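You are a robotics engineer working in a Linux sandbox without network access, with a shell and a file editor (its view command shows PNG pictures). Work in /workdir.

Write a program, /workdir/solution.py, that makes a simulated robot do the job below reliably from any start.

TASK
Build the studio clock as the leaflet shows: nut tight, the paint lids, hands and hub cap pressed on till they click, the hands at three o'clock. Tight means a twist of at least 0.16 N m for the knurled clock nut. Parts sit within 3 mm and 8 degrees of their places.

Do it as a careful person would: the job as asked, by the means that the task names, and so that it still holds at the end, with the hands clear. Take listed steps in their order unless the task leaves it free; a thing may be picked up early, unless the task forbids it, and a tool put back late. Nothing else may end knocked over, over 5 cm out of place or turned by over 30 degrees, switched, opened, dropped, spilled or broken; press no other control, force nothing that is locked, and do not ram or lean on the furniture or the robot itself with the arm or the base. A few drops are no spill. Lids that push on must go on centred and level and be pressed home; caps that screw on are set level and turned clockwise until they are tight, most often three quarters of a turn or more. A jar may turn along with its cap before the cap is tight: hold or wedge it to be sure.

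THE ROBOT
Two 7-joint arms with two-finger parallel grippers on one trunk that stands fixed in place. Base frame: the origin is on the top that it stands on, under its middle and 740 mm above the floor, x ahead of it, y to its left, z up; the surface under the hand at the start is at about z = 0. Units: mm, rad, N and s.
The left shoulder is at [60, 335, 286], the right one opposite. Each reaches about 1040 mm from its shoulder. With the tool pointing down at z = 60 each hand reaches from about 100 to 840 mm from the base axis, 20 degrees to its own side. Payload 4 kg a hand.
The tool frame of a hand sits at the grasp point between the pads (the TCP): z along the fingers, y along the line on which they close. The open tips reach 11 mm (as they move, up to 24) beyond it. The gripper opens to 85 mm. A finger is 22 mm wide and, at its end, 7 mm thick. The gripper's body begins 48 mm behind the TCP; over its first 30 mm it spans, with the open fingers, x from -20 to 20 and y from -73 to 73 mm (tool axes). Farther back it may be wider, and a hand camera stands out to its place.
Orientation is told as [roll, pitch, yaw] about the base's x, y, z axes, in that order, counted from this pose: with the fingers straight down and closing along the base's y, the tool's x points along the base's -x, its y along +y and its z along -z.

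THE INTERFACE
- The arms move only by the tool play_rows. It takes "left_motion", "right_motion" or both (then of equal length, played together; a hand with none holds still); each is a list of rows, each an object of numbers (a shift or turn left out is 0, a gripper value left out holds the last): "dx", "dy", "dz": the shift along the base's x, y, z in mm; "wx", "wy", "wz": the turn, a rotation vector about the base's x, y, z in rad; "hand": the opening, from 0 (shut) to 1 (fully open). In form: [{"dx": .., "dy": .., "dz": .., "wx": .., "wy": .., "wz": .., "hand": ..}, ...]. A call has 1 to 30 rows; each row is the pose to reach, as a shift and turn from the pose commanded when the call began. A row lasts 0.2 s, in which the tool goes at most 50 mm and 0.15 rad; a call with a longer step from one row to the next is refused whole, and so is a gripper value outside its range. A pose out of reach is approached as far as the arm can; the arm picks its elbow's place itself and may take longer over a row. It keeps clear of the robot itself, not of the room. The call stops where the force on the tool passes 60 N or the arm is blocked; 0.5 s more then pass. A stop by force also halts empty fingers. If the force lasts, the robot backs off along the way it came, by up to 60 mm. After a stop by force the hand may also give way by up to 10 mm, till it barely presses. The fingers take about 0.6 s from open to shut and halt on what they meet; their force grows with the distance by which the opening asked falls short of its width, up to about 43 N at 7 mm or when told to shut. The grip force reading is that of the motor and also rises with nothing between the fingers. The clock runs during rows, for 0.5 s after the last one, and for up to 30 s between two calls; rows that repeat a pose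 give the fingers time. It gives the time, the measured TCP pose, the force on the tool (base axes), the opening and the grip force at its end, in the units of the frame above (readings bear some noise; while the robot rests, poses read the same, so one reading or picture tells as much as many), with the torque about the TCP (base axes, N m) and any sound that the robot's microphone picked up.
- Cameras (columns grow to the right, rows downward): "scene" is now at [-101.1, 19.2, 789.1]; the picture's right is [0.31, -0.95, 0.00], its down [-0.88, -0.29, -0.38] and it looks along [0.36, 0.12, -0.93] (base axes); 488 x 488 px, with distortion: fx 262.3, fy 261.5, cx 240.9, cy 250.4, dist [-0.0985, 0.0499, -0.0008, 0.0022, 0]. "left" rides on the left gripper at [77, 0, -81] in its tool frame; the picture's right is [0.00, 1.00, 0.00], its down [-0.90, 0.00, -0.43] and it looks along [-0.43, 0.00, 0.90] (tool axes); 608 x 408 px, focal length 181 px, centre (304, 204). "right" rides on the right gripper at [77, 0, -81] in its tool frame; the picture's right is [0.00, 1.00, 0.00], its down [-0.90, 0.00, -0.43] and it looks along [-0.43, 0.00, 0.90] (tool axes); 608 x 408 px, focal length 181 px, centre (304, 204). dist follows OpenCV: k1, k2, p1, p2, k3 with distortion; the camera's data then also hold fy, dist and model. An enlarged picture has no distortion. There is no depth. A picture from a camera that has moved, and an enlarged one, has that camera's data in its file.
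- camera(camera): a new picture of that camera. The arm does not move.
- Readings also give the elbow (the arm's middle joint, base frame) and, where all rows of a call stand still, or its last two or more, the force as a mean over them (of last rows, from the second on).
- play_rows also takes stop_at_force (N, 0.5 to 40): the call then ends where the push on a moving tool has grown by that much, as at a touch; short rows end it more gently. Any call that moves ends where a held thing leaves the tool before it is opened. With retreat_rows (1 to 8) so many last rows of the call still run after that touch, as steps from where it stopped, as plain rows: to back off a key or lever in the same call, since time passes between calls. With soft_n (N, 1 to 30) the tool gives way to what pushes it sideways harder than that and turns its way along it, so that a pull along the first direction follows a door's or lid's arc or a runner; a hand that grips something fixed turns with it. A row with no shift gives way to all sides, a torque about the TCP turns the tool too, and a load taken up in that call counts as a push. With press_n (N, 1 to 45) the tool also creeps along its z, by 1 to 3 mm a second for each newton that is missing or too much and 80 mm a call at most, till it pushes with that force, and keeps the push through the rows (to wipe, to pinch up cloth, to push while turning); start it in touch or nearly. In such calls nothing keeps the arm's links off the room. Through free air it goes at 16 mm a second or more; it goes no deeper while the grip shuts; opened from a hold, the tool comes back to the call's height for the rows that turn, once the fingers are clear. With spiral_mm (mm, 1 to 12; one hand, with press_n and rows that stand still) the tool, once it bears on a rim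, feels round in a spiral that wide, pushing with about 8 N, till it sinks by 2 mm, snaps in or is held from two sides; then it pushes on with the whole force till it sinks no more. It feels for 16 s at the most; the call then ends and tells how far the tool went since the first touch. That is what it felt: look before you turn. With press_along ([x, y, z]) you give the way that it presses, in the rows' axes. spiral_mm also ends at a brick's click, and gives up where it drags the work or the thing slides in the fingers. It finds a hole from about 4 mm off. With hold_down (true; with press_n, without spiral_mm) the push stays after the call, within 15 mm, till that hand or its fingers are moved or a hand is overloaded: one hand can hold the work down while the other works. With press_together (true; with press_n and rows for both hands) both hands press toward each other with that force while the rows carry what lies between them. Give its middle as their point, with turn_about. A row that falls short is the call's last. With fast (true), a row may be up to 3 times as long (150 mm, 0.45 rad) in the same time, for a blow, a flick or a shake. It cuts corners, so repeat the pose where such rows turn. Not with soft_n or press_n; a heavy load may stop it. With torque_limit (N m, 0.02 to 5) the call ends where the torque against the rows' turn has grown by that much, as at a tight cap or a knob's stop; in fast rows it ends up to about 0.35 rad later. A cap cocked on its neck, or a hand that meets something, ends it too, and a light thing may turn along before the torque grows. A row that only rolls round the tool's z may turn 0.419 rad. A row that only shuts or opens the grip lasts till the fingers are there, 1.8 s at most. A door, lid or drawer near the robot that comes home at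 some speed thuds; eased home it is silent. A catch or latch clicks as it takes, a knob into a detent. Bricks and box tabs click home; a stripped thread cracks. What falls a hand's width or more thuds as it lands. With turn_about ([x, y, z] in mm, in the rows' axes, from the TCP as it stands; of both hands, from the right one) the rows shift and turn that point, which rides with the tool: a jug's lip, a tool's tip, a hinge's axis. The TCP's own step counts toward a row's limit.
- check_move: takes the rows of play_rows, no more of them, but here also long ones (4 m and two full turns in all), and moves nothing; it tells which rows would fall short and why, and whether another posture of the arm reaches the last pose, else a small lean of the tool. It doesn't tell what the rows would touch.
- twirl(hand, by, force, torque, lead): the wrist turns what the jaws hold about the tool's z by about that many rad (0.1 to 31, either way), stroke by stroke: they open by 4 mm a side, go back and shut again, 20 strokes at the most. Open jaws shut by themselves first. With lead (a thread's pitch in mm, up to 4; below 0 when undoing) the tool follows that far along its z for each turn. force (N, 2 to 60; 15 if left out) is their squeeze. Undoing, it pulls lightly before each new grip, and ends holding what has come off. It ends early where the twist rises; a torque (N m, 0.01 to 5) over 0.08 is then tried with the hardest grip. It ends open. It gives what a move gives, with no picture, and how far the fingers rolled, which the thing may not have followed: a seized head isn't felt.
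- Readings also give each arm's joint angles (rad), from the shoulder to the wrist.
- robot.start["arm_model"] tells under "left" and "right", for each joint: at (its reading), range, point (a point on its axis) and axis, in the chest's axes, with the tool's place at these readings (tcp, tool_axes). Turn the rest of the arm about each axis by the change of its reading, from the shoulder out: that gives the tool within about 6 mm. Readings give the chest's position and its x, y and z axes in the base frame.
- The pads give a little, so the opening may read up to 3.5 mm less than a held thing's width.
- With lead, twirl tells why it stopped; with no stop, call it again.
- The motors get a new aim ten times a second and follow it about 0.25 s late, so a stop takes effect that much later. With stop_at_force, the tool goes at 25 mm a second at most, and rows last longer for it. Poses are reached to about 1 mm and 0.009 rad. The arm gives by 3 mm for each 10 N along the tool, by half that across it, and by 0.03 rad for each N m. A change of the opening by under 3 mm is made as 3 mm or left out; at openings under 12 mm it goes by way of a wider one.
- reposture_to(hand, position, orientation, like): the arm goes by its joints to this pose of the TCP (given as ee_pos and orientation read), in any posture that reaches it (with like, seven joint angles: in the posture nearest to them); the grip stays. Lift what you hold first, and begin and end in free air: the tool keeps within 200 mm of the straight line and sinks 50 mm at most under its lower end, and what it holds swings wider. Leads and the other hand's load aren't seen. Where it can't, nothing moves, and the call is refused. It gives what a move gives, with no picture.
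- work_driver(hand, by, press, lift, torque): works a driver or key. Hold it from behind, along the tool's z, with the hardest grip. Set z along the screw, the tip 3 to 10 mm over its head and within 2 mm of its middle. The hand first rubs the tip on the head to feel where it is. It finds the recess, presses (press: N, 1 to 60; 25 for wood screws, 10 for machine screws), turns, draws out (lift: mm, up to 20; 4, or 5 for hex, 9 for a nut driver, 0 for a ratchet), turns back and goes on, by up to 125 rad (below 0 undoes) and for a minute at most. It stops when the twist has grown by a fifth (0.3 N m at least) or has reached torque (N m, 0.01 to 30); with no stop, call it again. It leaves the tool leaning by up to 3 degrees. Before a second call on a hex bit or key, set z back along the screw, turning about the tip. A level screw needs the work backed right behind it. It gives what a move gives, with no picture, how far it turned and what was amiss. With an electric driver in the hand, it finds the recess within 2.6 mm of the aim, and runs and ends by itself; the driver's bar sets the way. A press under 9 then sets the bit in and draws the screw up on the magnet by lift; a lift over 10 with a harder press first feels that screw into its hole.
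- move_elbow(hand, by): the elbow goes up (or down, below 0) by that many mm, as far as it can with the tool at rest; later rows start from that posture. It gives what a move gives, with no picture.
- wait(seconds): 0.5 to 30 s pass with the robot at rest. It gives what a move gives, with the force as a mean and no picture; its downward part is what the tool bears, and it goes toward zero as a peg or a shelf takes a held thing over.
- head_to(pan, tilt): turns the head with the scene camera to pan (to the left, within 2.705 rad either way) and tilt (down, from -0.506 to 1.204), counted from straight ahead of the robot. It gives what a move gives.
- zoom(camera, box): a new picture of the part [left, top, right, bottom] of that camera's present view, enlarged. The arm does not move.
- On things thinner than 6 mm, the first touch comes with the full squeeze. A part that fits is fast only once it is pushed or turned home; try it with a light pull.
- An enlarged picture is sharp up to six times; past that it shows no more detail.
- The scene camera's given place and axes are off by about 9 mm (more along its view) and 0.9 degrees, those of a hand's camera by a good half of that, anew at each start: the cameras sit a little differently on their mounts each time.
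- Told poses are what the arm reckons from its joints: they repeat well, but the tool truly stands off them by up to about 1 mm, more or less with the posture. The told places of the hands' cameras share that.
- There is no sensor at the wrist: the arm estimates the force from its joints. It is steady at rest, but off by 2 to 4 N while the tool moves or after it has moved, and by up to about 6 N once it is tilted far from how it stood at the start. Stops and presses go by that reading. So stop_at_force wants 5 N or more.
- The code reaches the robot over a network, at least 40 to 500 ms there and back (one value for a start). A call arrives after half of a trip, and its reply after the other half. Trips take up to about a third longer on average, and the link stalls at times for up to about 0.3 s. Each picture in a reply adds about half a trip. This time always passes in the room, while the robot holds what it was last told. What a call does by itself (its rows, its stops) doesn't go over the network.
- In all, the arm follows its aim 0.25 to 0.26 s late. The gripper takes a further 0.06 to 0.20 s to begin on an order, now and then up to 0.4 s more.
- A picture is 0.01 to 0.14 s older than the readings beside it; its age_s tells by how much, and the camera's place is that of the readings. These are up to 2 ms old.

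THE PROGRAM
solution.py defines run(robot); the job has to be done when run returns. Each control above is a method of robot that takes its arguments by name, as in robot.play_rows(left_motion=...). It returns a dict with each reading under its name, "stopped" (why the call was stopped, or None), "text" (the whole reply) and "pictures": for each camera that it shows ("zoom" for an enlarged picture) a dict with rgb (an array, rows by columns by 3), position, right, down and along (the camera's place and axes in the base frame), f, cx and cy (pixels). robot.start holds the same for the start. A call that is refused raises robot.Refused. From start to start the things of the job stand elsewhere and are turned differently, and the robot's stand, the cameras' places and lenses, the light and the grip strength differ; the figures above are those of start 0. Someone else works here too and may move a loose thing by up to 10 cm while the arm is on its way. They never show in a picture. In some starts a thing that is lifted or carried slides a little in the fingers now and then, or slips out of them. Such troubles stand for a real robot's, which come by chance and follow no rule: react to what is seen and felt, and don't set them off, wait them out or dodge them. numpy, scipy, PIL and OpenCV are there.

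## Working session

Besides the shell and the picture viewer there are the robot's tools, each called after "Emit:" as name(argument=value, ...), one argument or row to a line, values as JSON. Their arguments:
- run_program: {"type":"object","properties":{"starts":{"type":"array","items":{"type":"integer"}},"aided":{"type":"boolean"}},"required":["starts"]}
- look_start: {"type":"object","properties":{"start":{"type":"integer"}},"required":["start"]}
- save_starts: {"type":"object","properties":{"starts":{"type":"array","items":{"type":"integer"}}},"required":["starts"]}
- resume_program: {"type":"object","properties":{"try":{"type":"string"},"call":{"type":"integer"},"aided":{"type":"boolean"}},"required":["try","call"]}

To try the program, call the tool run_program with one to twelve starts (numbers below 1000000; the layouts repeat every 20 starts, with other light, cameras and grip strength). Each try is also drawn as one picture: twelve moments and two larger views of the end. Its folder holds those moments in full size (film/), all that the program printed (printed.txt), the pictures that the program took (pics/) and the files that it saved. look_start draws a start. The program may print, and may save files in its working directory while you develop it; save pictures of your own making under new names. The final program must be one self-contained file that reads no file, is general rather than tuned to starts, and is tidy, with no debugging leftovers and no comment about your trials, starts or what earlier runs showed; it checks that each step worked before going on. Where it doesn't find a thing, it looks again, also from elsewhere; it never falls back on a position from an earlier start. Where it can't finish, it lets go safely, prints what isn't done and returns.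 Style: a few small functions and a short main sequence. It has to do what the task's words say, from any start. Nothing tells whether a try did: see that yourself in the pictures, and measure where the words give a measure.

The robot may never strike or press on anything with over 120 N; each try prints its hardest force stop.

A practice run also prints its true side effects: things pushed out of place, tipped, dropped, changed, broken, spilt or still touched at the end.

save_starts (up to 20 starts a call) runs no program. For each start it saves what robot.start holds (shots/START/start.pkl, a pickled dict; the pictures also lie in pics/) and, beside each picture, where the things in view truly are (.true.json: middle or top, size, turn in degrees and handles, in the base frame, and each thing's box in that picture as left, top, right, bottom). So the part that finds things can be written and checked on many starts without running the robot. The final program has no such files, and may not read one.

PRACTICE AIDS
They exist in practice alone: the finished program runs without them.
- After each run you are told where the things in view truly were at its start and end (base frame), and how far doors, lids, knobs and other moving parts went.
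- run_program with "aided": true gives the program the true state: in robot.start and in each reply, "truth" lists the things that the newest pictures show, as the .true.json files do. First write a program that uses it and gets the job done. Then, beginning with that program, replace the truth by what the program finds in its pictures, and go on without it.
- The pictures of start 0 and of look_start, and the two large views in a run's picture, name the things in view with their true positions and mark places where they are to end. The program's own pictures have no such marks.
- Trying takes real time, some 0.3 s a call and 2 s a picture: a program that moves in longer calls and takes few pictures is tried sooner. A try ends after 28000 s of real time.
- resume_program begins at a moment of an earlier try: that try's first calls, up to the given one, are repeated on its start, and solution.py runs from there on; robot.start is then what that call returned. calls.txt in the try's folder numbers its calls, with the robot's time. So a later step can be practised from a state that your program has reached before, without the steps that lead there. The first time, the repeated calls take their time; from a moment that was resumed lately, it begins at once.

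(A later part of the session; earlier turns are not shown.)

```bash
cd /workdir && cat src/30_arm.py src/40_bench.py
```

```text
# ---------------------------------------------------------------- arms

DOWN = np.diag([-1.0, 1.0, -1.0, 1.0])
LENS = np.array([77.0, 0.0, -81.0])
LENS_AXES = np.array([[0, 1, 0], [-0.903, 0, -0.43], [-0.43, 0, 0.903]])
ROW_KEYS = ("dx", "dy", "dz", "wx", "wy", "wz")
CARRY = 90.0    # height of the finger tips on the way
LANE = 330.0    # long ways keep this near to the robot, off the leaflet
BODY = np.vstack([box((-20, 20), (-73, 0, 73), [-48]), box((-45, 60, 100), (-30, 30), (-70, -110)),
                  circle(50, -300, count=8)])
PALM = box((-20, 20), (-45, 45), (-32, -72))
# The robot's own mast, with the bracket at its foot, and its shoulders: middle and radius.
POSTS = [((0, 0), 48), ((-70, 0), 45), ((48, 0), 35), ((60, 335), 55), ((60, -335), 55)]


def stance_at(spot, z, yaw, tilt=0.0):
    """A stance: where the shut finger tips end, a yaw that counts whole turns, and a tilt about the closing line."""
    return np.array([spot[0], spot[1], z, yaw, tilt], float)


def tool(stance):
    """The tool's pose in a stance."""
    x, y, z, yaw, tilt = stance
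    return pose(x, y, z + 11 * abs(np.sin(tilt)), yaw, tilt) @ DOWN @ pose(z=-24)


def stance_of(frame, yaw_near):
    """The stance for a pose of the tool."""
    yaw = np.arctan2(-frame[0, 1], frame[1, 1])
    tilt = np.arctan2(frame[2, 0], -frame[2, 2])
    end = apply(frame, (0, 0, 24))
    return stance_at(end, end[2] - 11 * abs(np.sin(tilt)), yaw_near + wrap(yaw - yaw_near), tilt)


def raised(stance, by):
    return stance + np.array([0, 0, by, 0, 0])


def at_height(stance, z):
    return raised(stance, z - stance[2])


def finger(opening, side):
    """One finger's hull in the tool frame."""
    end, pad = np.interp(opening, [0, 25, 35, 56, 73, 85], [24, 23.7, 22.8, 19.7, 15.5, 11]), opening / 2
    section = [(11, 0, end), (11, 7.5, end), (13, 14, end - 8), (18, 36, end - 62), (11, 0, end - 38)]
    return np.array([(sign * x, side * (pad + y), z) for x, y, z in section for sign in (1, -1)])


def finger_skin(opening):
    """Points on the lower part of both fingers, in the tool frame."""
    end = finger(opening, 1)[0, 2]
    return np.vstack([box(np.linspace(-half, half, 5), side * (opening / 2 + np.linspace(0, thick, 3)), [end - rise])
                      for half, thick, rise in ((11, 7.5, 0), (13, 14, 8), (14, 19, 20), (15, 24, 32)) for side in (1, -1)])


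def outside(value, low, high):
    return np.maximum(0, np.maximum(low - value, value - high))


def from_posts(points):
    return min(length(points[..., :2] - middle).min() - radius for middle, radius in POSTS)


class Arm:
    def __init__(self, robot, side):
        self.robot, self.side = robot, side
        self.sign = 1 if side == "left" else -1
        self.shoulder = np.array([60.0, 335.0 * self.sign])
        self.front = self.shoulder + (320, 0)
        self.mount, self.calibrated, self.parked = np.eye(4), False, False
        self.clicked = False    # whether the part at hand was heard to snap home
        self.load = None        # the pose of a held part in the tool's frame
        self.source = None      # the stance in which it was taken
        self.read(robot.start)
        self.rejoin(2 * PI * self.sign * (self.joints[6] < 0))

    def read(self, reply):
        def value(name):
            return np.array(reply[f"{self.side}_{name}"])
        self.now = pose(*value("ee_pos"), *value("orientation")[::-1]) @ DOWN
        self.opening, self.joints = float(value("opening")), value("joint angles")
        self.force = length(value("contact_force"))
        self.clicked |= "snap" in reply.get("text", "").partition("heard")[2][:80]
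        return reply

    def rejoin(self, yaw_near):
        """Takes the measured pose for the commanded one."""
        self.stance, self.aim = stance_of(self.now, yaw_near), self.now.copy()

    def height(self):
        return stance_of(self.now, 0.0)[2]

    def bearing(self, spot):
        return np.arctan2(*(spot[:2] - self.shoulder)[::-1])

    def within(self, spot, near, far):
        """The nearest spot whose distance from the shoulder lies between near and far."""
        return self.shoulder + np.clip(length(spot[:2] - self.shoulder), near, far) * direction(self.bearing(spot))

    def yaw(self, spot, roll):
        """The yaw at which the wrist is rolled this far from its stop; it is at ease from 0.4 to 5.2."""
        return self.bearing(spot) + self.sign * roll

    def nearest_yaw(self, spot, *rolls):
        """The yaw that is nearest to the present one and has the wrist between two rolls."""
        return np.clip(self.stance[3], *sorted(self.yaw(spot, roll) for roll in rolls))

    def stance_for(self, frame):
        return stance_of(frame, self.yaw(frame[:3, 3], 2.8))

    def strain(self, stance):
        """How awkward a stance is: near 0 at ease, over 5 out of reach or in touch with the robot's own posts."""
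        frame = tool(stance)
        wrist, body = apply(frame, (0, 0, -307)), apply(frame, BODY)
        roll = self.sign * (stance[3] - self.bearing(wrist))
        reach = outside(length(wrist[:2] - self.shoulder), 243, 700) / 4
        bend = 5 * outside(roll, 0.4, 5.2) + 0.05 * abs(roll - 2.8) + 5 * outside(stance[4] * np.cos(roll), -0.6, 0.6)
        near = max(0, 25 - from_posts(body)) / 8 + max(0, 160 - length(wrist[:2] - self.shoulder * (1, -1))) / 20
        return reach + bend + near + max(0, 30 - body[:, 2].min()) / 5

    # Moving

    def play(self, rows, **options):
        return self.read(self.robot.play_rows(**{self.side + "_motion": rows}, **options))

    def row(self, stance):
        goal = tool(stance)
        turn = Rotation.from_matrix(goal[:3, :3] @ self.aim[:3, :3].T).as_rotvec()
        return dict(zip(ROW_KEYS, map(float, np.r_[goal[:3, 3] - self.aim[:3, 3], turn])))

    def line(self, stances, step, angle):
        """Stances at most a step and an angle apart that lead through the given ones."""
        way, last = [], self.stance
        for goal in stances:
            change = goal - last
            count = int(np.ceil(max(length(change[:3]) / step, length(change[3:]) / angle, 1e-9)))
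            way += [last + change * k / count for k in range(1, count + 1)]
            last = goal
        return way

    def move(self, *stances, opening=None, step=40.0, angle=0.125, dwell=0, **options):
        """Goes through the stances in straight lines; tells why it did not arrive, if it didn't."""
        way = self.line(stances, step, angle)
        way += way[-1:] * dwell
        for first in range(0, len(way), 22):
            leg = way[first:first + 22]
            rows = [self.row(stance) for stance in leg]
            if opening is not None:
                rows[0]["hand"] = opening / 85
            stopped = self.play(rows, **options)["stopped"]
            miss = self.now[:3, 3] - tool(leg[-1])[:3, 3]
            slew = abs(wrap(stance_of(self.now, 0.0)[3] - leg[-1][3]))
            if stopped or length(miss) > (2 if first + 22 >= len(way) else 8) or slew > 0.05:
                self.rejoin(min(leg, key=lambda stance: np.abs((tool(stance) - self.now) * [99, 99, 99, 1]).sum())[3])
                return stopped or "fell short"
            self.stance, self.aim = leg[-1], pose(*miss / 4) @ tool(leg[-1])
        return None

    def go(self, *stances, **options):
        """Moves through free air; where it gets stuck up there, it backs off toward its own side."""
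        why = self.move(*stances, **options)
        if why == "fell short" and length(self.stance[:3] - stances[-1][:3]) < 25 and self.force < 10:
            why = self.move(stances[-1], **options)
        if why:
            if self.stance[2] > 76:
                self.move(stance_at(self.stance[:2] + np.clip(self.front - self.stance[:2], -50, 50), *self.stance[2:]))
            raise Trouble(f"the {self.side} arm was stopped: {why}")

    def route(self, start, goal):
        """A way through the air that keeps off the leaflet and leads round the robot's own posts."""
        start, goal = (at_height(stance, max(stance[2], CARRY)) for stance in (start, goal))
        if length(goal[:2] - start[:2]) < 130 and abs(goal[3] - start[3]) < 0.4:
            return [start, goal]
        way = np.linspace(start, goal, 7)
        way[:, 0], way[:, 4] = np.minimum(way[:, 0], LANE), np.clip(way[:, 4], -0.45, 0.45)
        wrists = 331 * np.sin(way[:, 4:]) * direction(way[:, 3])
        posts = [(np.tile(middle, (len(way), 1)), radius + 140) for middle, radius in POSTS]
        for middles, radius in [*posts, (self.shoulder - wrists, 255)]:
            depth = np.sqrt(np.maximum(radius ** 2 - (way[:, 1] - middles[:, 1]) ** 2, 0))
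            way[:, 0] = np.where(depth > 0, np.maximum(way[:, 0], middles[:, 0] + depth), way[:, 0])
        return [start, *way, goal]

    def reaches(self, *goals):
        """Whether the arm can travel to these stances in turn."""
        way = [stance for start, goal in zip((self.stance, *goals), goals) for stance in (*self.route(start, goal), goal)]
        rows = [self.row(stance) for stance in self.line(way, 400, 1.2)]
        return "every row is in reach" in self.robot.check_move(**{self.side + "_motion": rows[:30]})["text"]

    def travel(self, goal, **options):
        self.go(*self.route(self.stance, goal), goal, dwell=2, **options)

    def swing(self, spot, z, yaw):
        """Goes by the joints, high up, into the natural posture."""
        if self.stance[2] < 140:
            self.travel(stance_at(self.front, 150, self.nearest_yaw(self.front, 1, 4.6)))
        bearing = self.bearing(spot)
        like = [-self.sign * bearing, 0.3, 0.0, 1.6, 0.0, 1.3, PI - self.sign * (yaw - bearing)]
        self.read(self.robot.reposture_to(hand=self.side, position=tool(stance_at(spot, z, yaw))[:3, 3].tolist(),
                                          orientation=[0.0, 0.0, float(wrap(yaw))], like=[*map(float, like)]))
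        self.rejoin(yaw)
        self.parked = False

    def park(self):
        if not self.parked:
            self.swing(self.shoulder + 420 * direction(1.2 * self.sign), 200, 2.7 * self.sign)
            self.parked = True

    def start_afresh(self):
        """Goes into the natural posture, with the elbow up, in front of the shoulder."""
        ready = stance_at(self.front, CARRY + 20, 2.7 * self.sign)
        if length(self.stance - ready) > 1:
            self.swing(self.front, 150, ready[3])
            self.go(ready)
        return self

    def limber(self):
        """Comes down to the work, or out of a cramped posture."""
        if self.stance[2] > 140 or self.joints[1] < 0.15 or abs(self.joints[2]) > 1.4:
            self.start_afresh()
        return self

    def roll_to(self, yaw, **options):
        """Turns the upright tool about its own axis."""
        return self.move(stance_at(self.stance, self.stance[2], yaw), **{"angle": 0.39, **options})

    def lower(self, stance, force=9):
        """Lowers the tool until it is there or bears on something; gives the height that is left."""
        for _ in range(4):
            before = self.height()
            if not self.move(stance, step=4, dwell=2, stop_at_force=force) or self.height() > before - 1:
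                break
        return self.height() - stance[2]

    def press(self, force, rows=8):
        """Pushes straight down, giving way to the sides."""
        self.play([{}] * rows, press_n=force, press_along=[0, 0, -1], soft_n=2)
        self.rejoin(self.stance[3])

    def ease(self):
        """Takes the strain of a push out of the arm."""
        self.press(1.5, rows=10)

    def grip(self, opening):
        for _ in range(6):
            if not self.play([{"hand": opening / 85}])["stopped"]:
                return
            self.rejoin(self.stance[3])
        raise Trouble(f"the {self.side} fingers do not get to their opening")

    def look(self, point=None, radius=None):
        """A picture of the hand's camera, enlarged to a ball about a point."""
        zoom = 1.0
        if point is not None:
            ray = apply(np.linalg.inv(self.mount), LENS_AXES @ (apply(np.linalg.inv(self.now), point) - LENS))
            zoom = np.clip(204 * ray[2] / (180.6 * radius), 1, 6)
        if zoom < 1.1:
            picture = self.robot.camera(camera=self.side)["pictures"][self.side]
        else:
            whole = np.array([304.0, 204.0])
            middle = np.clip(whole + 180.6 * ray[:2] / ray[2], whole / zoom, 2 * whole - whole / zoom)
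            corners = np.r_[middle - whole / zoom, middle + whole / zoom]
            picture = self.robot.zoom(camera=self.side, box=corners.tolist())["pictures"]["zoom"]
        view = View(picture, self.mount)
        view.blockers = [apply(self.now, solid) for solid in (PALM, finger(self.opening, 1), finger(self.opening, -1))]
        return view


# ---------------------------------------------------------------- what the robot knows of the bench

class Bench:
    def __init__(self, robot):
        self.robot = robot
        self.arms = [Arm(robot, "left"), Arm(robot, "right")]
        self.arm = self.arms[0]     # the arm at work
        self.clock = None           # the clock's frame
        self.shaft = np.zeros(2)    # the shaft's place in that frame
        self.built = []             # the parts that are on the clock
        self.placed = None          # the part that was last let go at its seat
        self.wound = 0.0            # how far the nut has been turned down
        self.seen = {}              # the newest sighting of each loose part
        self.wary = False           # whether a try at the present part has failed
        self.doubts = []            # (part, spot) pairs at which taking the part has failed
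        self.misses = []            # stances in which a grip has failed
        self.rail = None            # the pose of the rail that the gasket and the washer lie on
        self.table = None

    def use(self, arm):
        """Clears the way for one arm."""
        for other in self.arms:
            if other is not arm:
                other.park()
        self.arm = arm
        return arm

    def overlook(self, y):
        """Holds a hand's camera high above the table at this y."""
        arm = self.use(self.arms[0 if y > 100 else 1])
        arm.swing(arm.within(np.array([LANE, y]), 390, 620), 300, arm.sign * PI / 2)
        return arm

    def wide_views(self):
        yield from map(View, self.robot.start["pictures"].values())
        for y in (250, 650, -150):
            yield self.overlook(y).look()

    def find_back(self):
        for view in self.wide_views():
            for score, frame in spot(view, back.marks, 0, [0]):
                if score > 0.75:
                    self.clock = frame
                    return
        raise Trouble("the clock's back is nowhere to be seen")

    def landmark(self, arm):
        """A loose round part that lies well for calibrating this arm's camera."""
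        loose = [part for part in lids if part in self.seen] or [part for part in [cap] if part in self.seen]
        if not loose:
            raise Trouble(f"there is nothing to calibrate the {arm.side} camera on")
        return min(loose, key=lambda part: abs(length(xy(self.seen[part].frame) - arm.shoulder) - 470))

    def calibrate(self, arm, part):
        """Finds how the hand's camera sits, from views of one thing with the wrist rolled in steps."""
        guess = self.clock if part is back else self.seen[part].frame
        self.use(arm).limber()
        for _ in range(4):
            middle, views, frames = arm.within(xy(guess), 250, 690), [], []
            for roll in np.linspace(0.6, 5.0, 5):
                stance = stance_at(middle, 75, arm.yaw(middle, roll))
                arm.go(stance, angle=0.39, dwell=2) if views else arm.travel(stance, opening=85)
                views.append(arm.look(guess[:3, 3], part.shape.size / 2 + 45))
                frame = self.glimpse(views[-1], part, guess, [frame[2, 3] for frame in frames[-1:]] or (0, -9, 9, -18, 18))
                if frame is None:
                    break
                frames.append(frame)
            else:
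                mount, guess, share = calibrate(views, part.shape, frames)
                if share > 0.55:
                    arm.mount, arm.calibrated = mount, True
                    self.clock = guess if part is back else self.clock
                    return
            found = [Sighting(score, frame, None) for score, frame in spot(arm.look(), part.marks, 0, [0])]
            guess = likeliest(found, guess).frame if found else guess
        raise Trouble(f"the {arm.side} camera could not be calibrated")

    @staticmethod
    def glimpse(view, part, guess, heights):
        """The pose of a thing near a guess, by a camera that is not yet calibrated."""
        for height in heights:
            found = likeliest(sightings(view, part, height), guess)
            if found and found.score > 0.4 and length(xy(found.frame) - xy(guess)) < 45:
                frame, share = locate(view, part.shape, found.frame, 2, 0.02 * part.keyed, rise=6, tip=0.01)
                if share > 0.55:
                    return frame
        return None

    def survey(self):
        """Looks over the table from above and notes where each loose part lies."""
        loose = [part for part in STEPS if part not in self.built]
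        views, found = [], []
        for y in xy(self.clock)[1] + np.array([260, -100, -460]):
            arm = self.overlook(y)
            wide = arm.look()
            tiles = [self.masked(arm.look(np.array([x, y + side, 0]), 170)) for x in (160, 470) for side in (-110, 110)]
            views += [wide, *tiles]
            for part in loose:
                for view in [wide] if part is palette else tiles:
                    found += [(part, seen) for seen in sightings(view, part, part.grounds[0])]
        found.sort(key=lambda pair: -self.belief(*pair))
        self.seen = {}
        for part, seen in found:
            free = all(length(xy(seen.frame) - xy(other.frame)) > 14 for other in self.seen.values())
            if part not in self.seen and seen.score > 0.2 and free:
                self.seen[part] = seen
        self.align_rings()
        self.table = Table(views, [self.clock] + [self.seen[part].frame for part in [palette] if part in self.seen])

    def belief(self, part, seen):
        """A sighting counts for more where the part lay before, and for less where it has misled."""
        def near(spot):
            return length(xy(seen.frame) - spot) < 14

        doubts = sum(what is part and near(spot) for what, spot in self.doubts)
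        known = part in self.seen and near(xy(self.seen[part].frame))
        return seen.score - length(xy(seen.frame) - xy(self.clock)) / 3000 - 0.1 * doubts + 0.2 * known

    def doubt(self, part):
        """Gives up a sighting that has misled."""
        self.doubts.append((part, xy(self.seen.pop(part).frame)))

    def align_rings(self):
        """Notes the rail that the gasket and the washer lie on, and gives them its heading."""
        lying = [self.seen[part] for part in (gasket, washer) if part in self.seen]
        if self.rail is None and len(lying) == 2:
            first, second = (xy(seen.frame) for seen in lying)
            self.rail = pose(*(first + second) / 2, 0, np.arctan2(*(second - first)[::-1]))
        for seen in lying * (self.rail is not None):
            seen.frame = pose(*seen.frame[:3, 3], heading(self.rail))

    def over_rail(self, points):
        if self.rail is None:
            return np.zeros(len(points), bool)
        return np.all(np.abs(apply(np.linalg.inv(self.rail), points)[:, :2]) < (42, 7), 1)

    def gap(self, points):
        """How far these points are from what the clock has at their heights."""
        rows, local = columns(self.built), apply(np.linalg.inv(self.clock), points)
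        gaps = length(local[..., None, :2] - rows[:, :2]) - rows[:, 2]
        return np.where(local[..., 2:] < rows[:, 3], gaps, np.inf).min(-1)

    def grounds(self, part, frame):
        """The heights at which a part may lie there; a low one fits under the palette's rim."""
        if part is not palette and self.gap(frame[:3, 3] * (1, 1, 0)) < (5 if part in lids else -9):
            return (29 if palette in self.built else 20,)
        return part.grounds

    def room(self, points, clock=True):
        """How far these points are from all that lies on the table, the clock included or not."""
        taken = [(xy(seen.frame), min(part.shape.size, 40)) for part, seen in self.seen.items()]
        discs = [(xy(self.clock @ pose(x, y)), radius) for x, y, radius, _ in columns(self.built)]
        if clock:
            return self.table.room(points, taken + [(spot, radius + 4) for spot, radius in discs], [])
        return self.table.room(points, taken, [(spot, radius + 22) for spot, radius in discs])

    def masked(self, view, parts=None):
        """Hides fitted parts in a picture, lest they be taken for others; by default all that stand on the palette."""
        for part in self.built[STEPS.index(washer):] if parts is None else parts:
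            view.blockers.append(apply(self.seat(part), part.shape.bulk * (1.15, 1.15, 1)))
        return view

    def sight_clock(self, arm, hiding=(), turn=0.06):
        """Measures the clock's pose, and follows it if it was moved."""
        for _ in range(2):
            view = arm.look(self.clock[:3, 3] + (0, 0, 25), 85)
            view.blockers += hiding
            frame, share = locate(view, face([*self.built, self.placed]), self.clock, 5, turn, rise=1.5, tip=0.005)
            if share > 0.45:
                self.clock = pose(*frame[:3, 3], heading(frame))
                return
            self.seek_clock(arm.look())
        raise Trouble("the clock is not where it was")

    def seek_clock(self, view):
        """Looks for the clock anywhere in a wide picture; tells whether it was found."""
        for whole in [back] * (palette not in self.built) + [palette] * (gasket in self.built):
            shape, unseat = face([*self.built, whole]), np.linalg.inv(whole.seat)
            guesses = [frame @ unseat for _, frame in spot(view, whole.marks, whole.seat[2, 3], angles(whole.yaws))]
            fits = [locate(view, shape, guess, 16, PI if whole is back else 0.27, rise=1.5)
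                    for guess in [self.clock, *guesses] if length(xy(guess) - xy(self.clock)) < 150]
            frame, share = max(fits, key=lambda fit: fit[1])
            if share > 0.55:
                if whole is palette:
                    frame = right_way_round(view, frame @ whole.seat, heading(self.clock)) @ unseat
                    self.placed = self.placed if palette in self.built else palette
                self.clock = frame
                return True
        return False

    def find_clock(self):
        """Looks for the clock from high above."""
        if not any(self.seek_clock(self.overlook(xy(self.clock)[1] + side).look()) for side in (0, 200, -200)):
            raise Trouble("the clock is nowhere to be seen")

    def sight_shaft(self, arm):
        """Measures where the shaft stands, for the movement has play in its pocket."""
        middle = xy(self.clock)
        self.use(arm).limber()
        arm.travel(stance_at(arm.within(middle, 240, 705), 80, arm.nearest_yaw(middle, 0.6, 5)), opening=45)
        self.sight_clock(arm)
        guess = self.clock @ pose(*self.shaft, 4)
        frame, share = locate(arm.look(guess[:3, 3] + (0, 0, 50), 15), Shape(SHAFT[1:]), guess, 2.5)
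        if share > 0.4:
            self.shaft = xy(np.linalg.inv(self.clock) @ frame)

    def seat(self, part):
        """Where a part belongs."""
        on_shaft = part is not movement and part not in lids
        return self.clock @ pose(*self.shaft * on_shaft * (0.5 if part is palette else 1)) @ part.seat
```

```bash
cd /workdir && cat src/50_planning.py; cat dev/trace.py; cat rs.sh; cat dev/mid.py; ls runs | tail -30
```

```text
# ---------------------------------------------------------------- choosing grips

TILTS = (0.0, 0.1, -0.1, 0.2, -0.2, 0.32, -0.32, 0.45)


@dataclass
class Plan:
    cost: float
    arm: Arm
    pick: np.ndarray
    put: np.ndarray
    final: bool = True      # false if the part is only taken to a spare place
    handle: Part = None     # what is gripped, if that is not the part's body


def awkwardness(bench, arm, stance):
    gap = bench.table.clearance(apply(tool(stance), BODY)).min()
    return arm.strain(stance) + max(0, 25 - gap) / 5


def stance_through(arm, point, z, yaw, tilt):
    """The stance at this height in which the tool's axis runs through a point."""
    spot = point[:2] - direction(yaw) * np.tan(tilt) * (point[2] - z - 11 * abs(np.sin(tilt)))
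    return arm.stance_for(tool(stance_at(spot, z, yaw, tilt)))


def grips(part, frame):
    """The turns at which a part can be gripped; a ring that lies on the rail is taken across it."""
    return (0, PI) if part in (gasket, washer) and frame[2, 3] > 12 else part.grips


def pick_stance(arm, part, frame, grip, tilt):
    """The stance for gripping an upright part."""
    ground = frame[2, 3]
    z = ground + (part.tip if ground > 12 or part is movement else max(part.tip, 0.4))
    return stance_through(arm, apply(frame @ pose(yaw=grip), part.middle), z, heading(frame) + grip, tilt)


def footing(bench, part, seen, stance):
    """The share of the ground under the open fingers that something else takes up."""
    reach = part.gape / 2 + np.array([3, 8, 13, 18])
    points = apply(pose(*stance[:2], seen.frame[2, 3] + 4, stance[3]), box((-13, -7, 0, 7, 13), np.r_[reach, -reach], [0]))
    above_strip = stance[2] > 8.5 or seen.frame[2, 3] > 4
    return 1 - np.mean(seen.view.has(GROUND + " brown" if above_strip else "table", points) * ~bench.over_rail(points))


def crowding(bench, part, stance):
    """How far fingers that are opened for a part come too near to the clock."""
    return max(0, 3 - bench.gap(apply(tool(stance), finger_skin(part.gape + 2))).min())


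def hemmed_in(bench, part, pick):
    """Whether a part on the table lies too close to the clock to be gripped or, after a mishap, to be seen whole."""
    frame = bench.seen[part].frame
    return frame[2, 3] < 20 and (crowding(bench, part, pick) > 3 or bench.wary and bench.gap(apply(frame, (0, 0, 9))) < 18)


def pick_cost(bench, arm, part, seen, pick):
    failures = sum(np.all(np.abs(pick - miss) < (4, 4, 4, 0.3, 0.05)) for miss in bench.misses)
    clutter = 0 if part in (palette, stem) else 8 * footing(bench, part, seen, pick) + min(crowding(bench, part, pick), 6)
    return awkwardness(bench, arm, pick) + clutter + failures + (0.5 if arm.parked else 0.1 * abs(pick[3] - arm.stance[3]))


def put_cost(bench, arm, part, put):
    return awkwardness(bench, arm, put) + (crowding(bench, part, put) / 2 if part in lids else 0)


def overhang(grip):
    """The cost of holding the palette by two wells that are far from its heavy end."""
    return 0.6 * (grip - PI) ** 2


def best_put(bench, arm, part, hold, goal, free):
    """The least awkward stance that brings a held part to the goal, with its cost; free leaves its turn open."""
    stances = [arm.stance_for(goal @ pose(yaw=yaw) @ np.linalg.inv(hold)) for yaw in angles(24 if free else 1)]
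    costs = [put_cost(bench, arm, part, stance) for stance in stances]
    return min(costs), stances[np.argmin(costs)]


def plans(bench, arms, part, seen, goal, free, fuss):
    """Ways for one arm to take a part to the goal, the best first; fuss is the cost of tilting the tool."""
    found, turns = [], grips(part, seen.frame)
    for arm in arms:
        for tilt in TILTS[:1] if part is palette else TILTS:
            picks = [pick_stance(arm, part, seen.frame, grip, tilt) for grip in turns]
            costs = [pick_cost(bench, arm, part, seen, pick) + overhang(grip) * (part is palette)
                     for pick, grip in zip(picks, turns)]
            for index in np.argsort(costs)[:7 if part is palette else 2]:
                if costs[index] < 12:
                    hold = np.linalg.inv(tool(picks[index])) @ seen.frame
                    cost, put = best_put(bench, arm, part, hold, goal, free)
                    found.append(Plan(costs[index] + cost + fuss * abs(put[4]), arm, picks[index], put))
    return sorted(found, key=lambda plan: plan.cost)


def stance_on(seat, yaw, tilt):
    """The stance in the air with the lowest point of the finger tips above a seat."""
    return stance_at(xy(seat) - 8 * np.sign(tilt) * direction(yaw), CARRY - 8, yaw, tilt)


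def stance_over(bench, part):
    """The arm, and its stance in the air, with which to work on a part that is at its seat."""
    def cost(arm, stance):
        change = 0.3 * abs(stance[3] - arm.stance[3]) if arm is bench.arm else 1
        return awkwardness(bench, arm, stance) + part.fuss * abs(stance[4]) + change

    seat = bench.seat(part)
    yaws = heading(seat) + np.array(part.grips) if part.keyed else bench.arm.stance[3] + angles(24)
    options = [(arm, arm.stance_for(tool(stance_on(seat, yaw, tilt))))
               for arm in bench.arms for yaw in yaws for tilt in (TILTS[:1] if part is nut else TILTS)]
    return min(options, key=lambda option: cost(*option))


def spare_place(bench, near, room):
    """A place on the table with this much room around it that both arms reach with ease."""
    spots = box(np.arange(130, 460, 15), np.arange(-300, 301, 15), [0])
    costs = 3 * outside(bench.room(spots), room, np.inf) + length(spots[:, :2] - xy(near)) / 10
    for arm in bench.arms:
        costs += outside(length(spots[:, :2] - arm.shoulder), 270, 660)
    return pose(*spots[costs.argmin()])


def relays(bench, part, arms):
    """Ways to take a part to a spare place, with the cost of fitting it from there."""
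    if part in (gasket, washer, palette):
        return []
    seen = bench.seen[part]
    spare = spare_place(bench, seen.frame, part.shape.size + 35)
    stops = [Sighting(1, spare @ pose(yaw=yaw), seen.view) for yaw in angles(4 if part.keyed else 1)]
    onward = [plan.cost for stop in stops
              for plan in plans(bench, bench.arms, part, stop, bench.seat(part), not part.keyed, part.fuss)]
    found = plans(bench, arms, part, seen, spare, True, 1)
    if part is movement:
        found += [replace(plan, cost=plan.cost + 2, handle=stem) for plan in plans(bench, arms, stem, seen, spare, True, 1)]
    return [replace(plan, cost=plan.cost + min(onward, default=99) + 1, final=False) for plan in found]


def first_in_reach(bench, options):
    for plan in sorted(options, key=lambda plan: plan.cost)[:16]:
        arm = bench.use(plan.arm).limber()
        if arm.reaches(plan.pick, plan.put) or arm.start_afresh().reaches(plan.pick, plan.put):
            return plan
    return None


def choose(bench, part, arms):
    """The best plan that one of these arms can carry out, by way of a spare place if that is easier."""
    direct = plans(bench, arms, part, bench.seen[part], bench.seat(part), not part.keyed, part.fuss)
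    easy = [plan for plan in direct if plan.cost < 2.5][:6]
    plan = first_in_reach(bench, easy) or first_in_reach(bench, direct[len(easy):][:10] + relays(bench, part, arms))
    if plan is None:
        raise Trouble(f"no arm reaches the {part.name}")
    return plan


def tipped_picks(bench, part, frame):
    """Ways to grip a part that leans or lies, as (cost, arm, stance, turn about the closing line toward upright)."""
    axis, found = frame[:3, 2], []
    yaws = heading(frame) + np.array(part.grips) if part.keyed else np.arctan2(axis[1], axis[0]) + angles(4)
    for arm, yaw, tilt, aside in itertools.product(bench.arms, yaws, np.linspace(-1, 1, 11), (0, 5, -5)):
        point = apply(frame, part.middle) + aside * np.r_[direction(yaw), 0]
        pick = stance_through(arm, point, max(part.shape.foot(frame), 0) + 0.6, yaw, tilt)
        skew = abs(axis[:2] @ direction(yaw + PI / 2))
        turn = np.clip(np.arctan2(axis[:2] @ direction(yaw), axis[2]), -1.4, 1.4)
        x, _, z = apply(np.linalg.inv(tool(pick)) @ frame, part.shape.centre)
        cost = (pick_cost(bench, arm, part, bench.seen[part], pick) + 0.6 * outside(x, -6, 6) + 0.6 * outside(z, 0, 22)
                + 0.5 * abs(tilt) + 1.5 * lean(frame) + abs(aside) / 20)
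        found.append((cost + 30 * skew + 5 * outside(tilt - turn, -0.55, 1.0) - 1.5 * abs(turn), arm, pick, turn))
        found.append((cost + 30 * skew * (1 - skew) + 3, arm, pick, 0))
    return sorted(found, key=lambda option: option[0])


def choose_righting(bench, part, frame):
    """The best plan for taking a part that leans or lies to a spare place, turning it toward upright on the way."""
    spare, options = spare_place(bench, frame, 85), []
    for cost, arm, pick, turn in tipped_picks(bench, part, frame)[:12]:
        hold, puts = np.linalg.inv(tool(pick)) @ frame, []
        for yaw in angles(12):
            goal = part.shape.resting(tool(stance_at((0, 0), 0, yaw, pick[4] - turn)) @ hold, xy(spare), 0)
            put = arm.stance_for(goal @ np.linalg.inv(hold))
            body = apply(tool(put), BODY)
            cramped = outside(bench.room(body), 15, np.inf) @ (body[:, 2] < 55) / 30
            effort = awkwardness(bench, arm, put) + cramped + 0.1 * abs(put[3] - pick[3])
            puts.append(Plan(cost + effort, arm, pick, put, final=False))
        options += sorted(puts, key=lambda plan: plan.cost)[:3]
    plan = first_in_reach(bench, options)
    if plan is None:
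        raise Trouble(f"no arm can stand the {part.name} up")
    return plan


def cramping(bench, frames):
    """For each of these poses of the clock, how short of room the palette would be."""
    board = np.vstack([circle(113, 0, count=24), box((-110, -135, -160, -185), (-75, -45, -15, 15, 45, 70, 90), [0])])
    return np.maximum(0, 14 - bench.room(np.array([apply(frame, board) for frame in frames]), clock=False)).sum(1) / 10


def best_shift(bench, spot):
    """A short shift of the clock that takes it away from a spot and into nothing else."""
    shifts = np.c_[25 * direction(angles(12)), np.zeros(12)]
    costs = cramping(bench, [pose(*shift) @ bench.clock for shift in shifts]) - bench.gap((*spot, 0) - shifts) / 2
    return shifts[costs.argmin()]


def best_clock_pose(bench):
    """A pose for the back, near its present one, that leaves room for the palette and is well in reach."""
    shifts = np.vstack([[0, 0], 20 * direction(angles(8)), 40 * direction(angles(12))])
    frames = np.array([pose(*xy(bench.clock) + shift, 0, heading(bench.clock) + turn)
                       for shift in shifts for turn in angles(36)])
    source = bench.seen[palette].frame
    lifter = min(bench.arms, key=lambda arm: length(xy(source) - arm.shoulder))

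    def strains(frame):
        return np.array([lifter.strain(pick_stance(lifter, palette, frame, grip, 0)) for grip in palette.grips])

    def cost(frame):
        reach = min(outside(length(xy(frame) - arm.shoulder), 245, 690) for arm in bench.arms)
        changed = length(xy(frame) - xy(bench.clock)) / 40 + 0.3 * abs(wrap(heading(frame) - heading(bench.clock)))
        return reach / 8 + changed + min(lifting + strains(frame)) + 0.3 * abs(wrap(heading(frame) - heading(source)))

    lifting = strains(source) + overhang(np.array(palette.grips))
    cramped = cramping(bench, frames)
    return frames[min(np.flatnonzero(cramped < cramped.min() + 4), key=lambda index: cramped[index] + cost(frames[index]))]




# ======== development tracing (not part of the final program)
import PIL.Image, functools, time, pickle, traceback
np.set_printoptions(precision=2, suppress=True, linewidth=200)
_log = open('log.txt', 'w'); _n = [0]; _depth = [0]; _calls = [0]; _B = [None]
def fmt(a): return np.array2string(np.asarray(a, float), precision=2, suppress_small=True, separator=' ').replace('  ', ' ').replace('  ', ' ')
def pf(T): return 'None' if T is None else fmt(np.r_[T[:3, 3], np.degrees(heading(T)), np.degrees(lean(T))])
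def LOG(*a): print(' ' * _depth[0], *a, file=_log, flush=True)
def shot(view, shape, frame, tag):
    im = np.clip(view.rgb, 0, 255).astype(np.uint8).copy()
    pts, n, pix, found = edges(view, shape, frame, 2.5); p = view.project(apply(frame, pts))
    for q, e, f in zip(p, pix, found):
        cv2.circle(im, (int(q[0] * 16), int(q[1] * 16)), 20, (0, 255, 255) if f and length(q - e) < 1.3 else (255, 0, 0), -1, cv2.LINE_AA, 4)
    _n[0] += 1; cv2.putText(im, tag, (4, 400), 0, .7, (255, 255, 0), 2); PIL.Image.fromarray(im).save(f'v{_n[0]:03d}.jpg', quality=85); return _n[0]
_locate = locate
def locate(view, shape, guess, *a, **k):
    import sys
    who = sys._getframe(1).f_code.co_name; f, s = _locate(view, shape, guess, *a, **k)
    if who not in ('sightings', 'tumbled'): LOG(f'loc {who} v{shot(view, shape, f, who)} s{s:.2f}', pf(f), 'd', fmt(f[:3, 3] - guess[:3, 3]), f'{np.degrees(wrap(heading(f) - heading(guess))):.1f}')
    return f, s
def _wrap(name, show=None, owner=None):
    f = getattr(owner, name) if owner else globals()[name]
    @functools.wraps(f)
    def g(*a, **k):
        tag = ' '.join(x.name if isinstance(x, Part) else x.side if isinstance(x, Arm) else '' for x in a).strip()
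        if not show: LOG(f'{name} {tag} #{_calls[0]} t{max(A.reply["time_s"] for A in _B[0].arms):.0f}')
        _depth[0] += 1
        try: r = f(*a, **k)
        except Trouble as e:
            if not getattr(e, 'told', 0): e.told = 1; LOG('!! TROUBLE', e); print(f'#{_calls[0]}', str(e).replace('the ', '').replace('was stopped: stopped in', '')[:60])
            raise
        except Exception as e:
            if not getattr(e, 'told', 0): e.told = 1; LOG('!! CRASH', traceback.format_exc()); print('CRASH', repr(e)[:200])
            raise
        finally: _depth[0] -= 1
        if show:
            t = show(a, r)
            if t: LOG(name, t)
        return r
    setattr(owner, name, g) if owner else globals().__setitem__(name, g)
def _snd(A): return ' | '.join(l[:200].replace('the force on the tool changed by as much as was asked', 'touch').split('; the commanded')[0] for l in A.reply['text'].split('\n') if not l.startswith(('time_s', 'left_', 'right_', 'chest', 'head', 'truth')) and 'joints allow' not in l)
def _st(A): return f"{fmt(stance_of(A.now, A.stance[3]))} F{fmt(A.reply[A.side + '_contact_force'])} o{A.opening} {_snd(A)}"
_wrap('offset', lambda a, r: fmt(r) if a[2] in hands else '')
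for n in 'make_room mount bring look_for recover take hover set_down face_clock insert tamp tighten'.split(): _wrap(n)
for n in 'survey calibrate sight_shaft find_clock'.split(): _wrap(n, owner=Bench)
_wrap('choose', lambda a, r: f'{r.cost:.1f} {r.arm.side} {fmt(r.pick)} {fmt(r.put)} final {r.final} {"STEM" if r.handle else ""}')
_wrap('choose_righting', lambda a, r: f'{r.cost:.1f} {r.arm.side} {fmt(r.pick)} {fmt(r.put)}'); _wrap('tumbled', lambda a, r: f'v{shot(a[0][1], a[1].shape, r[0], "tumbled")} v{shot(a[0][0], a[1].shape, r[0], "tumbled")} {r[1]:.2f} {fmt(r[0][:3, 3])} axis {fmt(r[0][:3, 2])}')
_wrap('refind', lambda a, r: f'{r} {a[0].seen[a[2]].score:.2f} {pf(a[0].seen[a[2]].frame)}')
_wrap('crossing', lambda a, r: fmt(r) if _depth[0] < 9 and __import__('sys')._getframe(2).f_code.co_name == 'measure' else ''); _wrap('best_clock_pose', lambda a, r: pf(a[0].clock) + ' -> ' + pf(r)); _wrap('wind', lambda a, r: f'{a[2]:.2f} twist {a[1].twist:.2f} wound {_B[0].wound:.1f} o{a[1].opening}')
_wrap('calibrate', lambda a, r: f'{fmt(r[0][:3, 3])} {pf(r[1])} {r[2]:.2f}')
_wrap('lower', lambda a, r: f'{r:.1f} ' + _st(a[0]), Arm); _wrap('press', lambda a, r: f'{a[1]} {r} ' + _st(a[0]), Arm)
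_wrap('grip', lambda a, r: f'{a[1]:.0f} -> {_st(a[0])}', Arm)
_wrap('move', lambda a, r: f'{r[:14] if r else r} {_st(a[0])} q{fmt(a[0].joints)}' if (r and 'as was asked' not in r) or 'heard' in _snd(a[0]) else '', Arm)
_wrap('reaches', lambda a, r: '' if r else 'NO ' + _last[0]['text'][:300], Arm); _wrap('swing', lambda a, r: f'{a[0].side} {fmt(a[1])}', Arm)
_wrap('survey', lambda a, r: ' '.join(f'{p.name.split()[0]} {s.score:.2f}{fmt(xy(s.frame).round())}' for p, s in a[0].seen.items()) + f' wall {a[0].table.wall}', Bench)
_wrap('sight_shaft', lambda a, r: fmt(a[0].shaft), Bench)
_wrap('seek_clock', lambda a, r: f'{r} {pf(a[0].clock)}', Bench)
_read = Arm.read
def _rd(self, reply): self.reply, self.twist = reply, reply[self.side + '_torque'][2]; return _read(self, reply)
Arm.read = _rd
_last = [None]; _Bench = Bench.__init__
def _init(self, robot): _Bench(self, robot); _B[0] = self
Bench.__init__ = _init
class _Robot:
    def __init__(self, robot): self.r = robot; self.n = 0; self.start = robot.start; self.Refused = robot.Refused
    def __getattr__(self, name):
        def g(**k):
            _calls[0] += 1; _last[0] = getattr(self.r, name)(**k); return _last[0]
        return g
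def _dump(B):
    def vw(v): return dict(png=cv2.imencode('.png', v.rgb.astype(np.uint8))[1], d={k: x for k, x in v.__dict__.items() if k in ('focal', 'middle', 'told', 'camera', 'blockers')})
    views = {id(s.view): vw(s.view) for s in B.seen.values() if s.view is not None}
    D = dict(arms=[{k: x for k, x in A.__dict__.items() if k not in ('robot', 'reply')} for A in B.arms], views=views,
             seen={p.name: (s.score, s.frame, id(s.view)) for p, s in B.seen.items()}, built=[p.name for p in B.built], table=B.table.__dict__,
             rest={k: x for k, x in B.__dict__.items() if k not in ('robot', 'arms', 'seen', 'built', 'table', 'doubts', 'arm', 'placed')}, calls=_calls[0], arm=B.arms.index(B.arm))
    pickle.dump(D, open(f'state{_calls[0]}.pkl', 'wb'))
def _load(B, path):
    D = pickle.load(open(path, 'rb')); P = {p.name: p for p in STEPS}; V = {}
    for k, v in D['views'].items():
        V[k] = View.__new__(View); V[k].__dict__.update(v['d'], blurs={}, rgb=cv2.imdecode(v['png'], 1).astype(np.float32))
    for A, d in zip(B.arms, D['arms']): A.__dict__.update(d)
    B.__dict__.update(D['rest']); B.seen = {P[n]: Sighting(s, f, V.get(v)) for n, (s, f, v) in D['seen'].items()}; B.built = [P[n] for n in D['built']]
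    B.table = Table.__new__(Table); B.table.__dict__.update(D['table']); _calls[0] = D['calls']; B.arm = B.arms[D.get('arm', 0)]
_mount = mount
def mount(B, part):
    if part not in B.built: _dump(B); return _mount(B, part)
_locate_held = locate_held
def locate_held(view, shape, guess, hand, *a):
    f, s = _locate_held(view, shape, guess, hand, *a); R = hand[:3, :3].T
    pickle.dump(dict(png=cv2.imencode('.png', view.rgb.astype(np.uint8))[1], d={k: x for k, x in view.__dict__.items() if k in ('focal', 'middle', 'told', 'camera', 'blockers')},
                     guess=guess, hand=hand, part=STEPS[len(_B[0].built)].name), open(f'hold{_calls[0]}.pkl', 'wb'))
    LOG(f'held v{shot(view, shape, f, "held")} s{s:.2f}', fmt(R @ (f[:3, 3] - guess[:3, 3])), fmt(R @ Rotation.from_matrix(f[:3, :3] @ guess[:3, :3].T).as_rotvec())); return f, s
_wrap('sits', lambda a, r: str(r)); _wrap('stance_over', lambda a, r: f'{r[0].side} {fmt(r[1])}')
_prepare = prepare
def prepare(B): _load(B, RESUME) if 'RESUME' in globals() else _prepare(B)
_run = run
def run(robot):
    t = time.process_time()
    try: _run(_Robot(robot))
    except Exception as e: LOG(traceback.format_exc()); print('CRASH', ''.join(traceback.format_exception(e)[-1 if isinstance(e, Trouble) else -3:])[-400:])
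    print('built', len(_B[0].built), f'cpu {time.process_time() - t:.0f}')
#!/bin/bash
# rs.sh RUN CALL : builds solution.py to resume from runs/RUN/stateCALL.pkl
cd /workdir; echo "RESUME = '/workdir/runs/$1/state$2.pkl'" > tmp/resume.py; shift; shift; ./build.sh dev/trace.py tmp/resume.py "$@"

# ======== resume in the middle of a part: the arms are read afresh, the part counts as lost
_prep2 = prepare
def prepare(B):
    _prep2(B)
    for A in B.arms:
        A.read(B.robot.start); A.rejoin(A.yaw(A.now[:3, 3], 2.8)); A.load = None
        A.parked = length(xy(A.now) - A.shoulder - 420 * direction(1.2 * A.sign)) < 20
    B.arm = min(B.arms, key=lambda A: A.parked)
    B.seen.pop(STEPS[len(B.built)], None)
078_start152
078_start155
078_start156
078_start158
079_start155
080_start155
081_start155
082_start155
083_start125
084_start139
085_start155
086_start156
087_start113
087_start127
087_start129
087_start139
087_start155
087_start156
088_start154
088_start157
088_start159
088_start160
088_start163
088_start165
088_start167
088_start169
088_start173
088_start175
088_start176
088_start178
```

```bash
cd /workdir && grep -n "mount palette" runs/088_start154/log.txt; awk '/mount palette/{f=1} f' runs/088_start154/log.txt | cut -c1-190 | head -70; ls runs/088_start154 | head -80 | tr '\n' ' '
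```

```text
86: mount palette #117 t272
 mount palette #117 t272
  bring palette #117 t272
   face_clock  #117 t272
    best_clock_pose [332.48 260.49 0.07 -32.88 0. ] -> [332.48 260.49 0. -42.88 0. ]
    loc sight_clock v26 s1.00 [332.4 260.47 0.14 -32.83 0.15] d [-0.07 -0.02 0.07] 0.0
    lower 0.2 [332.63 260.64 5.38 -2.15 0. ] F[ 1.8 -0.8 2. ] o64.5 
    grip 0 -> [331.8 260.3 4.8 -2.15 0. ] F[-1.2 -2.3 2.9] o56.1 
    grip 64 -> [332.13 260.64 4.78 -2.32 0. ] F[ 1.6 -0.4 1.7] o64.5 
    loc sight_clock v27 s1.00 [330.9 260.34 0.3 -40.52 0.19] d [-1.56 -0.37 0.3 ] 1.9
    swing right [ 212.19 -726.46]
    swing left [380. 335.]
   choose 0.8 left [368.41 614.15 25.12 2.51 0. ] [307.93 325.77 17.3 1.91 0. ] final True 
    sight_shaft left #132 t307
     loc sight_clock v28 s1.00 [330.62 260.28 0.27 -40.43 0.03] d [-0.27 -0.06 -0.02] 0.1
     loc sight_shaft v29 s0.78 [330.9 260.09 4.27 -40.43 0. ] d [-0.02 -0.38 0. ] 0.0
   sight_shaft [0.33 0.04]
   refind True 0.71 [423.9 573.7 28.79 -6.31 0. ]
   choose 0.3 left [368.05 614.74 24.29 2.51 0. ] [307.55 325.48 17.27 1.91 0. ] final True 
   take palette #139 t316
    lower -0.4 [368.82 615.09 55.85 2.51 -0.01] F[ 0.6 -0.7 1.8] o73.3 
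    loc measure v30 s1.00 [423.77 573.84 29.06 -6.29 0. ] d [-0.13 0.14 0.28] 0.0
    crossing [423.74 573.86 28.1 ]
    lower 0.5 [367.7 614.87 24.25 2.51 -0.01] F[ 1.5 -1.2 0.6] o73.5 
    grip 0 -> [368.36 614.93 26.48 2.5 -0. ] F[ 1.1 -0.5 4.8] o65.9 
    grip 0 -> [368.44 614.84 26.57 2.51 -0. ] F[ 0.1 -0.8 10.1] o65.9 
   hover left palette #146 t330
    move stopped in row [315.68 343.45 90.09 1.95 -0.01] F[-0.9 -1.6 1. ] o0.0 stopped in row 15 (left hand): the held thing left the tool q[-0.57 0.3 -0.64 2.36 0.36 0.56 0.84]
    !! TROUBLE the left arm was stopped: stopped in row 15 (left hand): the held thing left the tool; the commanded pose is now the measured one
  recover palette #148 t335
   swing left [380. 335.]
  look_for palette #151 t341
   find_clock  #151 t341
    swing left [435.87 230.98]
     loc seek_clock v31 s0.62 [331.64 258.5 0.48 -40.03 0. ] d [ 1.02 -1.78 0.21] 0.4
     loc seek_clock v32 s0.60 [331.72 258.64 0.28 138.79 0. ] d [1.07 2.4 0.28] 138.8
    seek_clock True [331.64 258.5 0.48 -40.03 0. ]
   stance_over left [331.78 258.41 82.  1.4 0. ]
   swing left [380. 335.]
     loc sight_clock v33 s0.51 [330.82 260.45 0.11 -40.47 0.08] d [-0.82 1.95 -0.37] -0.4
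     loc offset v34 s0.09 [327.51 255.69 21.61 -36.34 0. ] d [-3.45 -4.67 0. ] 4.1
   sits False
    survey  #160 t359
     swing left [381.47 555.81]
     swing left [387.52 123.27]
     swing left [212.19 726.46]
     swing right [ 408.59 -160.12]
   survey washer 1.00[266. 50.] nut 0.96[316. 61.] minute 0.90[408. 68.] black 0.90[ 358. -103.] hour 0.84[329. 9.] green 0.82[458. -32.] teal 0.81[319. -37.] brown 0.83[154. -68.] blue 0.82
  bring palette #180 t395
   face_clock  #180 t395
    best_clock_pose [330.82 260.45 0.11 -40.47 0. ] -> [330.82 260.45 0. 19.53 0. ]
    swing right [ 380. -335.]
    move fell short [331.84 260.98 72.37 -2.28 0. ] F[-0.2 1.9 2.8] o64.5  q[ 0.97 1.05 -0.48 0.9 0.44 1.27 -0.5 ]
    loc sight_clock v35 s0.15 [331.18 260.59 0.4 -41.65 0.02] d [0.36 0.13 0.29] -1.2
     loc seek_clock v36 s0.18 [ 331.34 260.93 0.04 -114.73 0. ] d [ 0.52 0.47 -0.08] -74.3
     loc seek_clock v37 s0.16 [303.76 249.11 0.01 170.63 0. ] d [-7.3 9.03 0.01] 170.6
     loc seek_clock v38 s0.13 [333.22 252.41 0.05 -43.38 0. ] d [ 2.39 -8.04 -0.06] -2.9
     loc seek_clock v39 s0.10 [323. 310.11 -0.55 -15.83 0. ] d [ 6.63 5.18 -0.55] 14.2
    seek_clock False [330.82 260.45 0.11 -40.47 0. ]
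    loc sight_clock v40 s0.13 [331.32 260.27 0.01 -40.71 0.01] d [ 0.49 -0.19 -0.11] -0.2
     loc seek_clock v41 s0.19 [ 331. 260.68 0.04 -114.46 0. ] d [ 0.18 0.23 -0.07] -74.0
     loc seek_clock v42 s0.14 [304.54 250.21 0.1 171.47 0. ] d [-12.4 8.17 0.1 ] 171.5
     loc seek_clock v43 s0.14 [332.15 257.47 0.54 -47.35 0. ] d [ 1.33 -2.98 0.43] -6.9
     loc seek_clock v44 s0.07 [320.61 307.42 -0.82 -18.29 0. ] d [ 4.5 2.38 -0.82] 11.7
    seek_clock False [330.82 260.45 0.11 -40.47 0. ]
    !! TROUBLE the clock is not where it was
  recover palette #189 t414
   swing right [ 380. -335.]
  bring palette #193 t430
   face_clock  #193 t430
    best_clock_pose [330.82 260.45 0.11 -40.47 0. ] -> [330.82 260.45 0. 19.53 0. ]
calls.txt film film.png hold71.pkl hold98.pkl log.txt pics printed.txt solution.py state117.pkl state53.pkl state82.pkl v001.jpg v002.jpg v003.jpg v004.jpg v005.jpg v006.jpg v007.jpg v008.jpg v009.jpg v010.jpg v011.jpg v012.jpg v013.jpg v014.jpg v015.jpg v016.jpg v017.jpg v018.jpg v019.jpg v020.jpg v021.jpg v022.jpg v023.jpg v024.jpg v025.jpg v026.jpg v027.jpg v028.jpg v029.jpg v030.jpg v031.jpg v032.jpg v033.jpg v034.jpg v035.jpg v036.jpg v037.jpg v038.jpg v039.jpg v040.jpg v041.jpg v042.jpg v043.jpg v044.jpg v045.jpg v046.jpg v047.jpg v048.jpg v049.jpg v050.jpg v051.jpg v052.jpg v053.jpg v054.jpg v055.jpg v056.jpg v057.jpg v058.jpg v059.jpg v060.jpg v061.jpg v062.jpg v063.jpg v064.jpg v065.jpg v066.jpg v067.jpg v068.jpg 
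```

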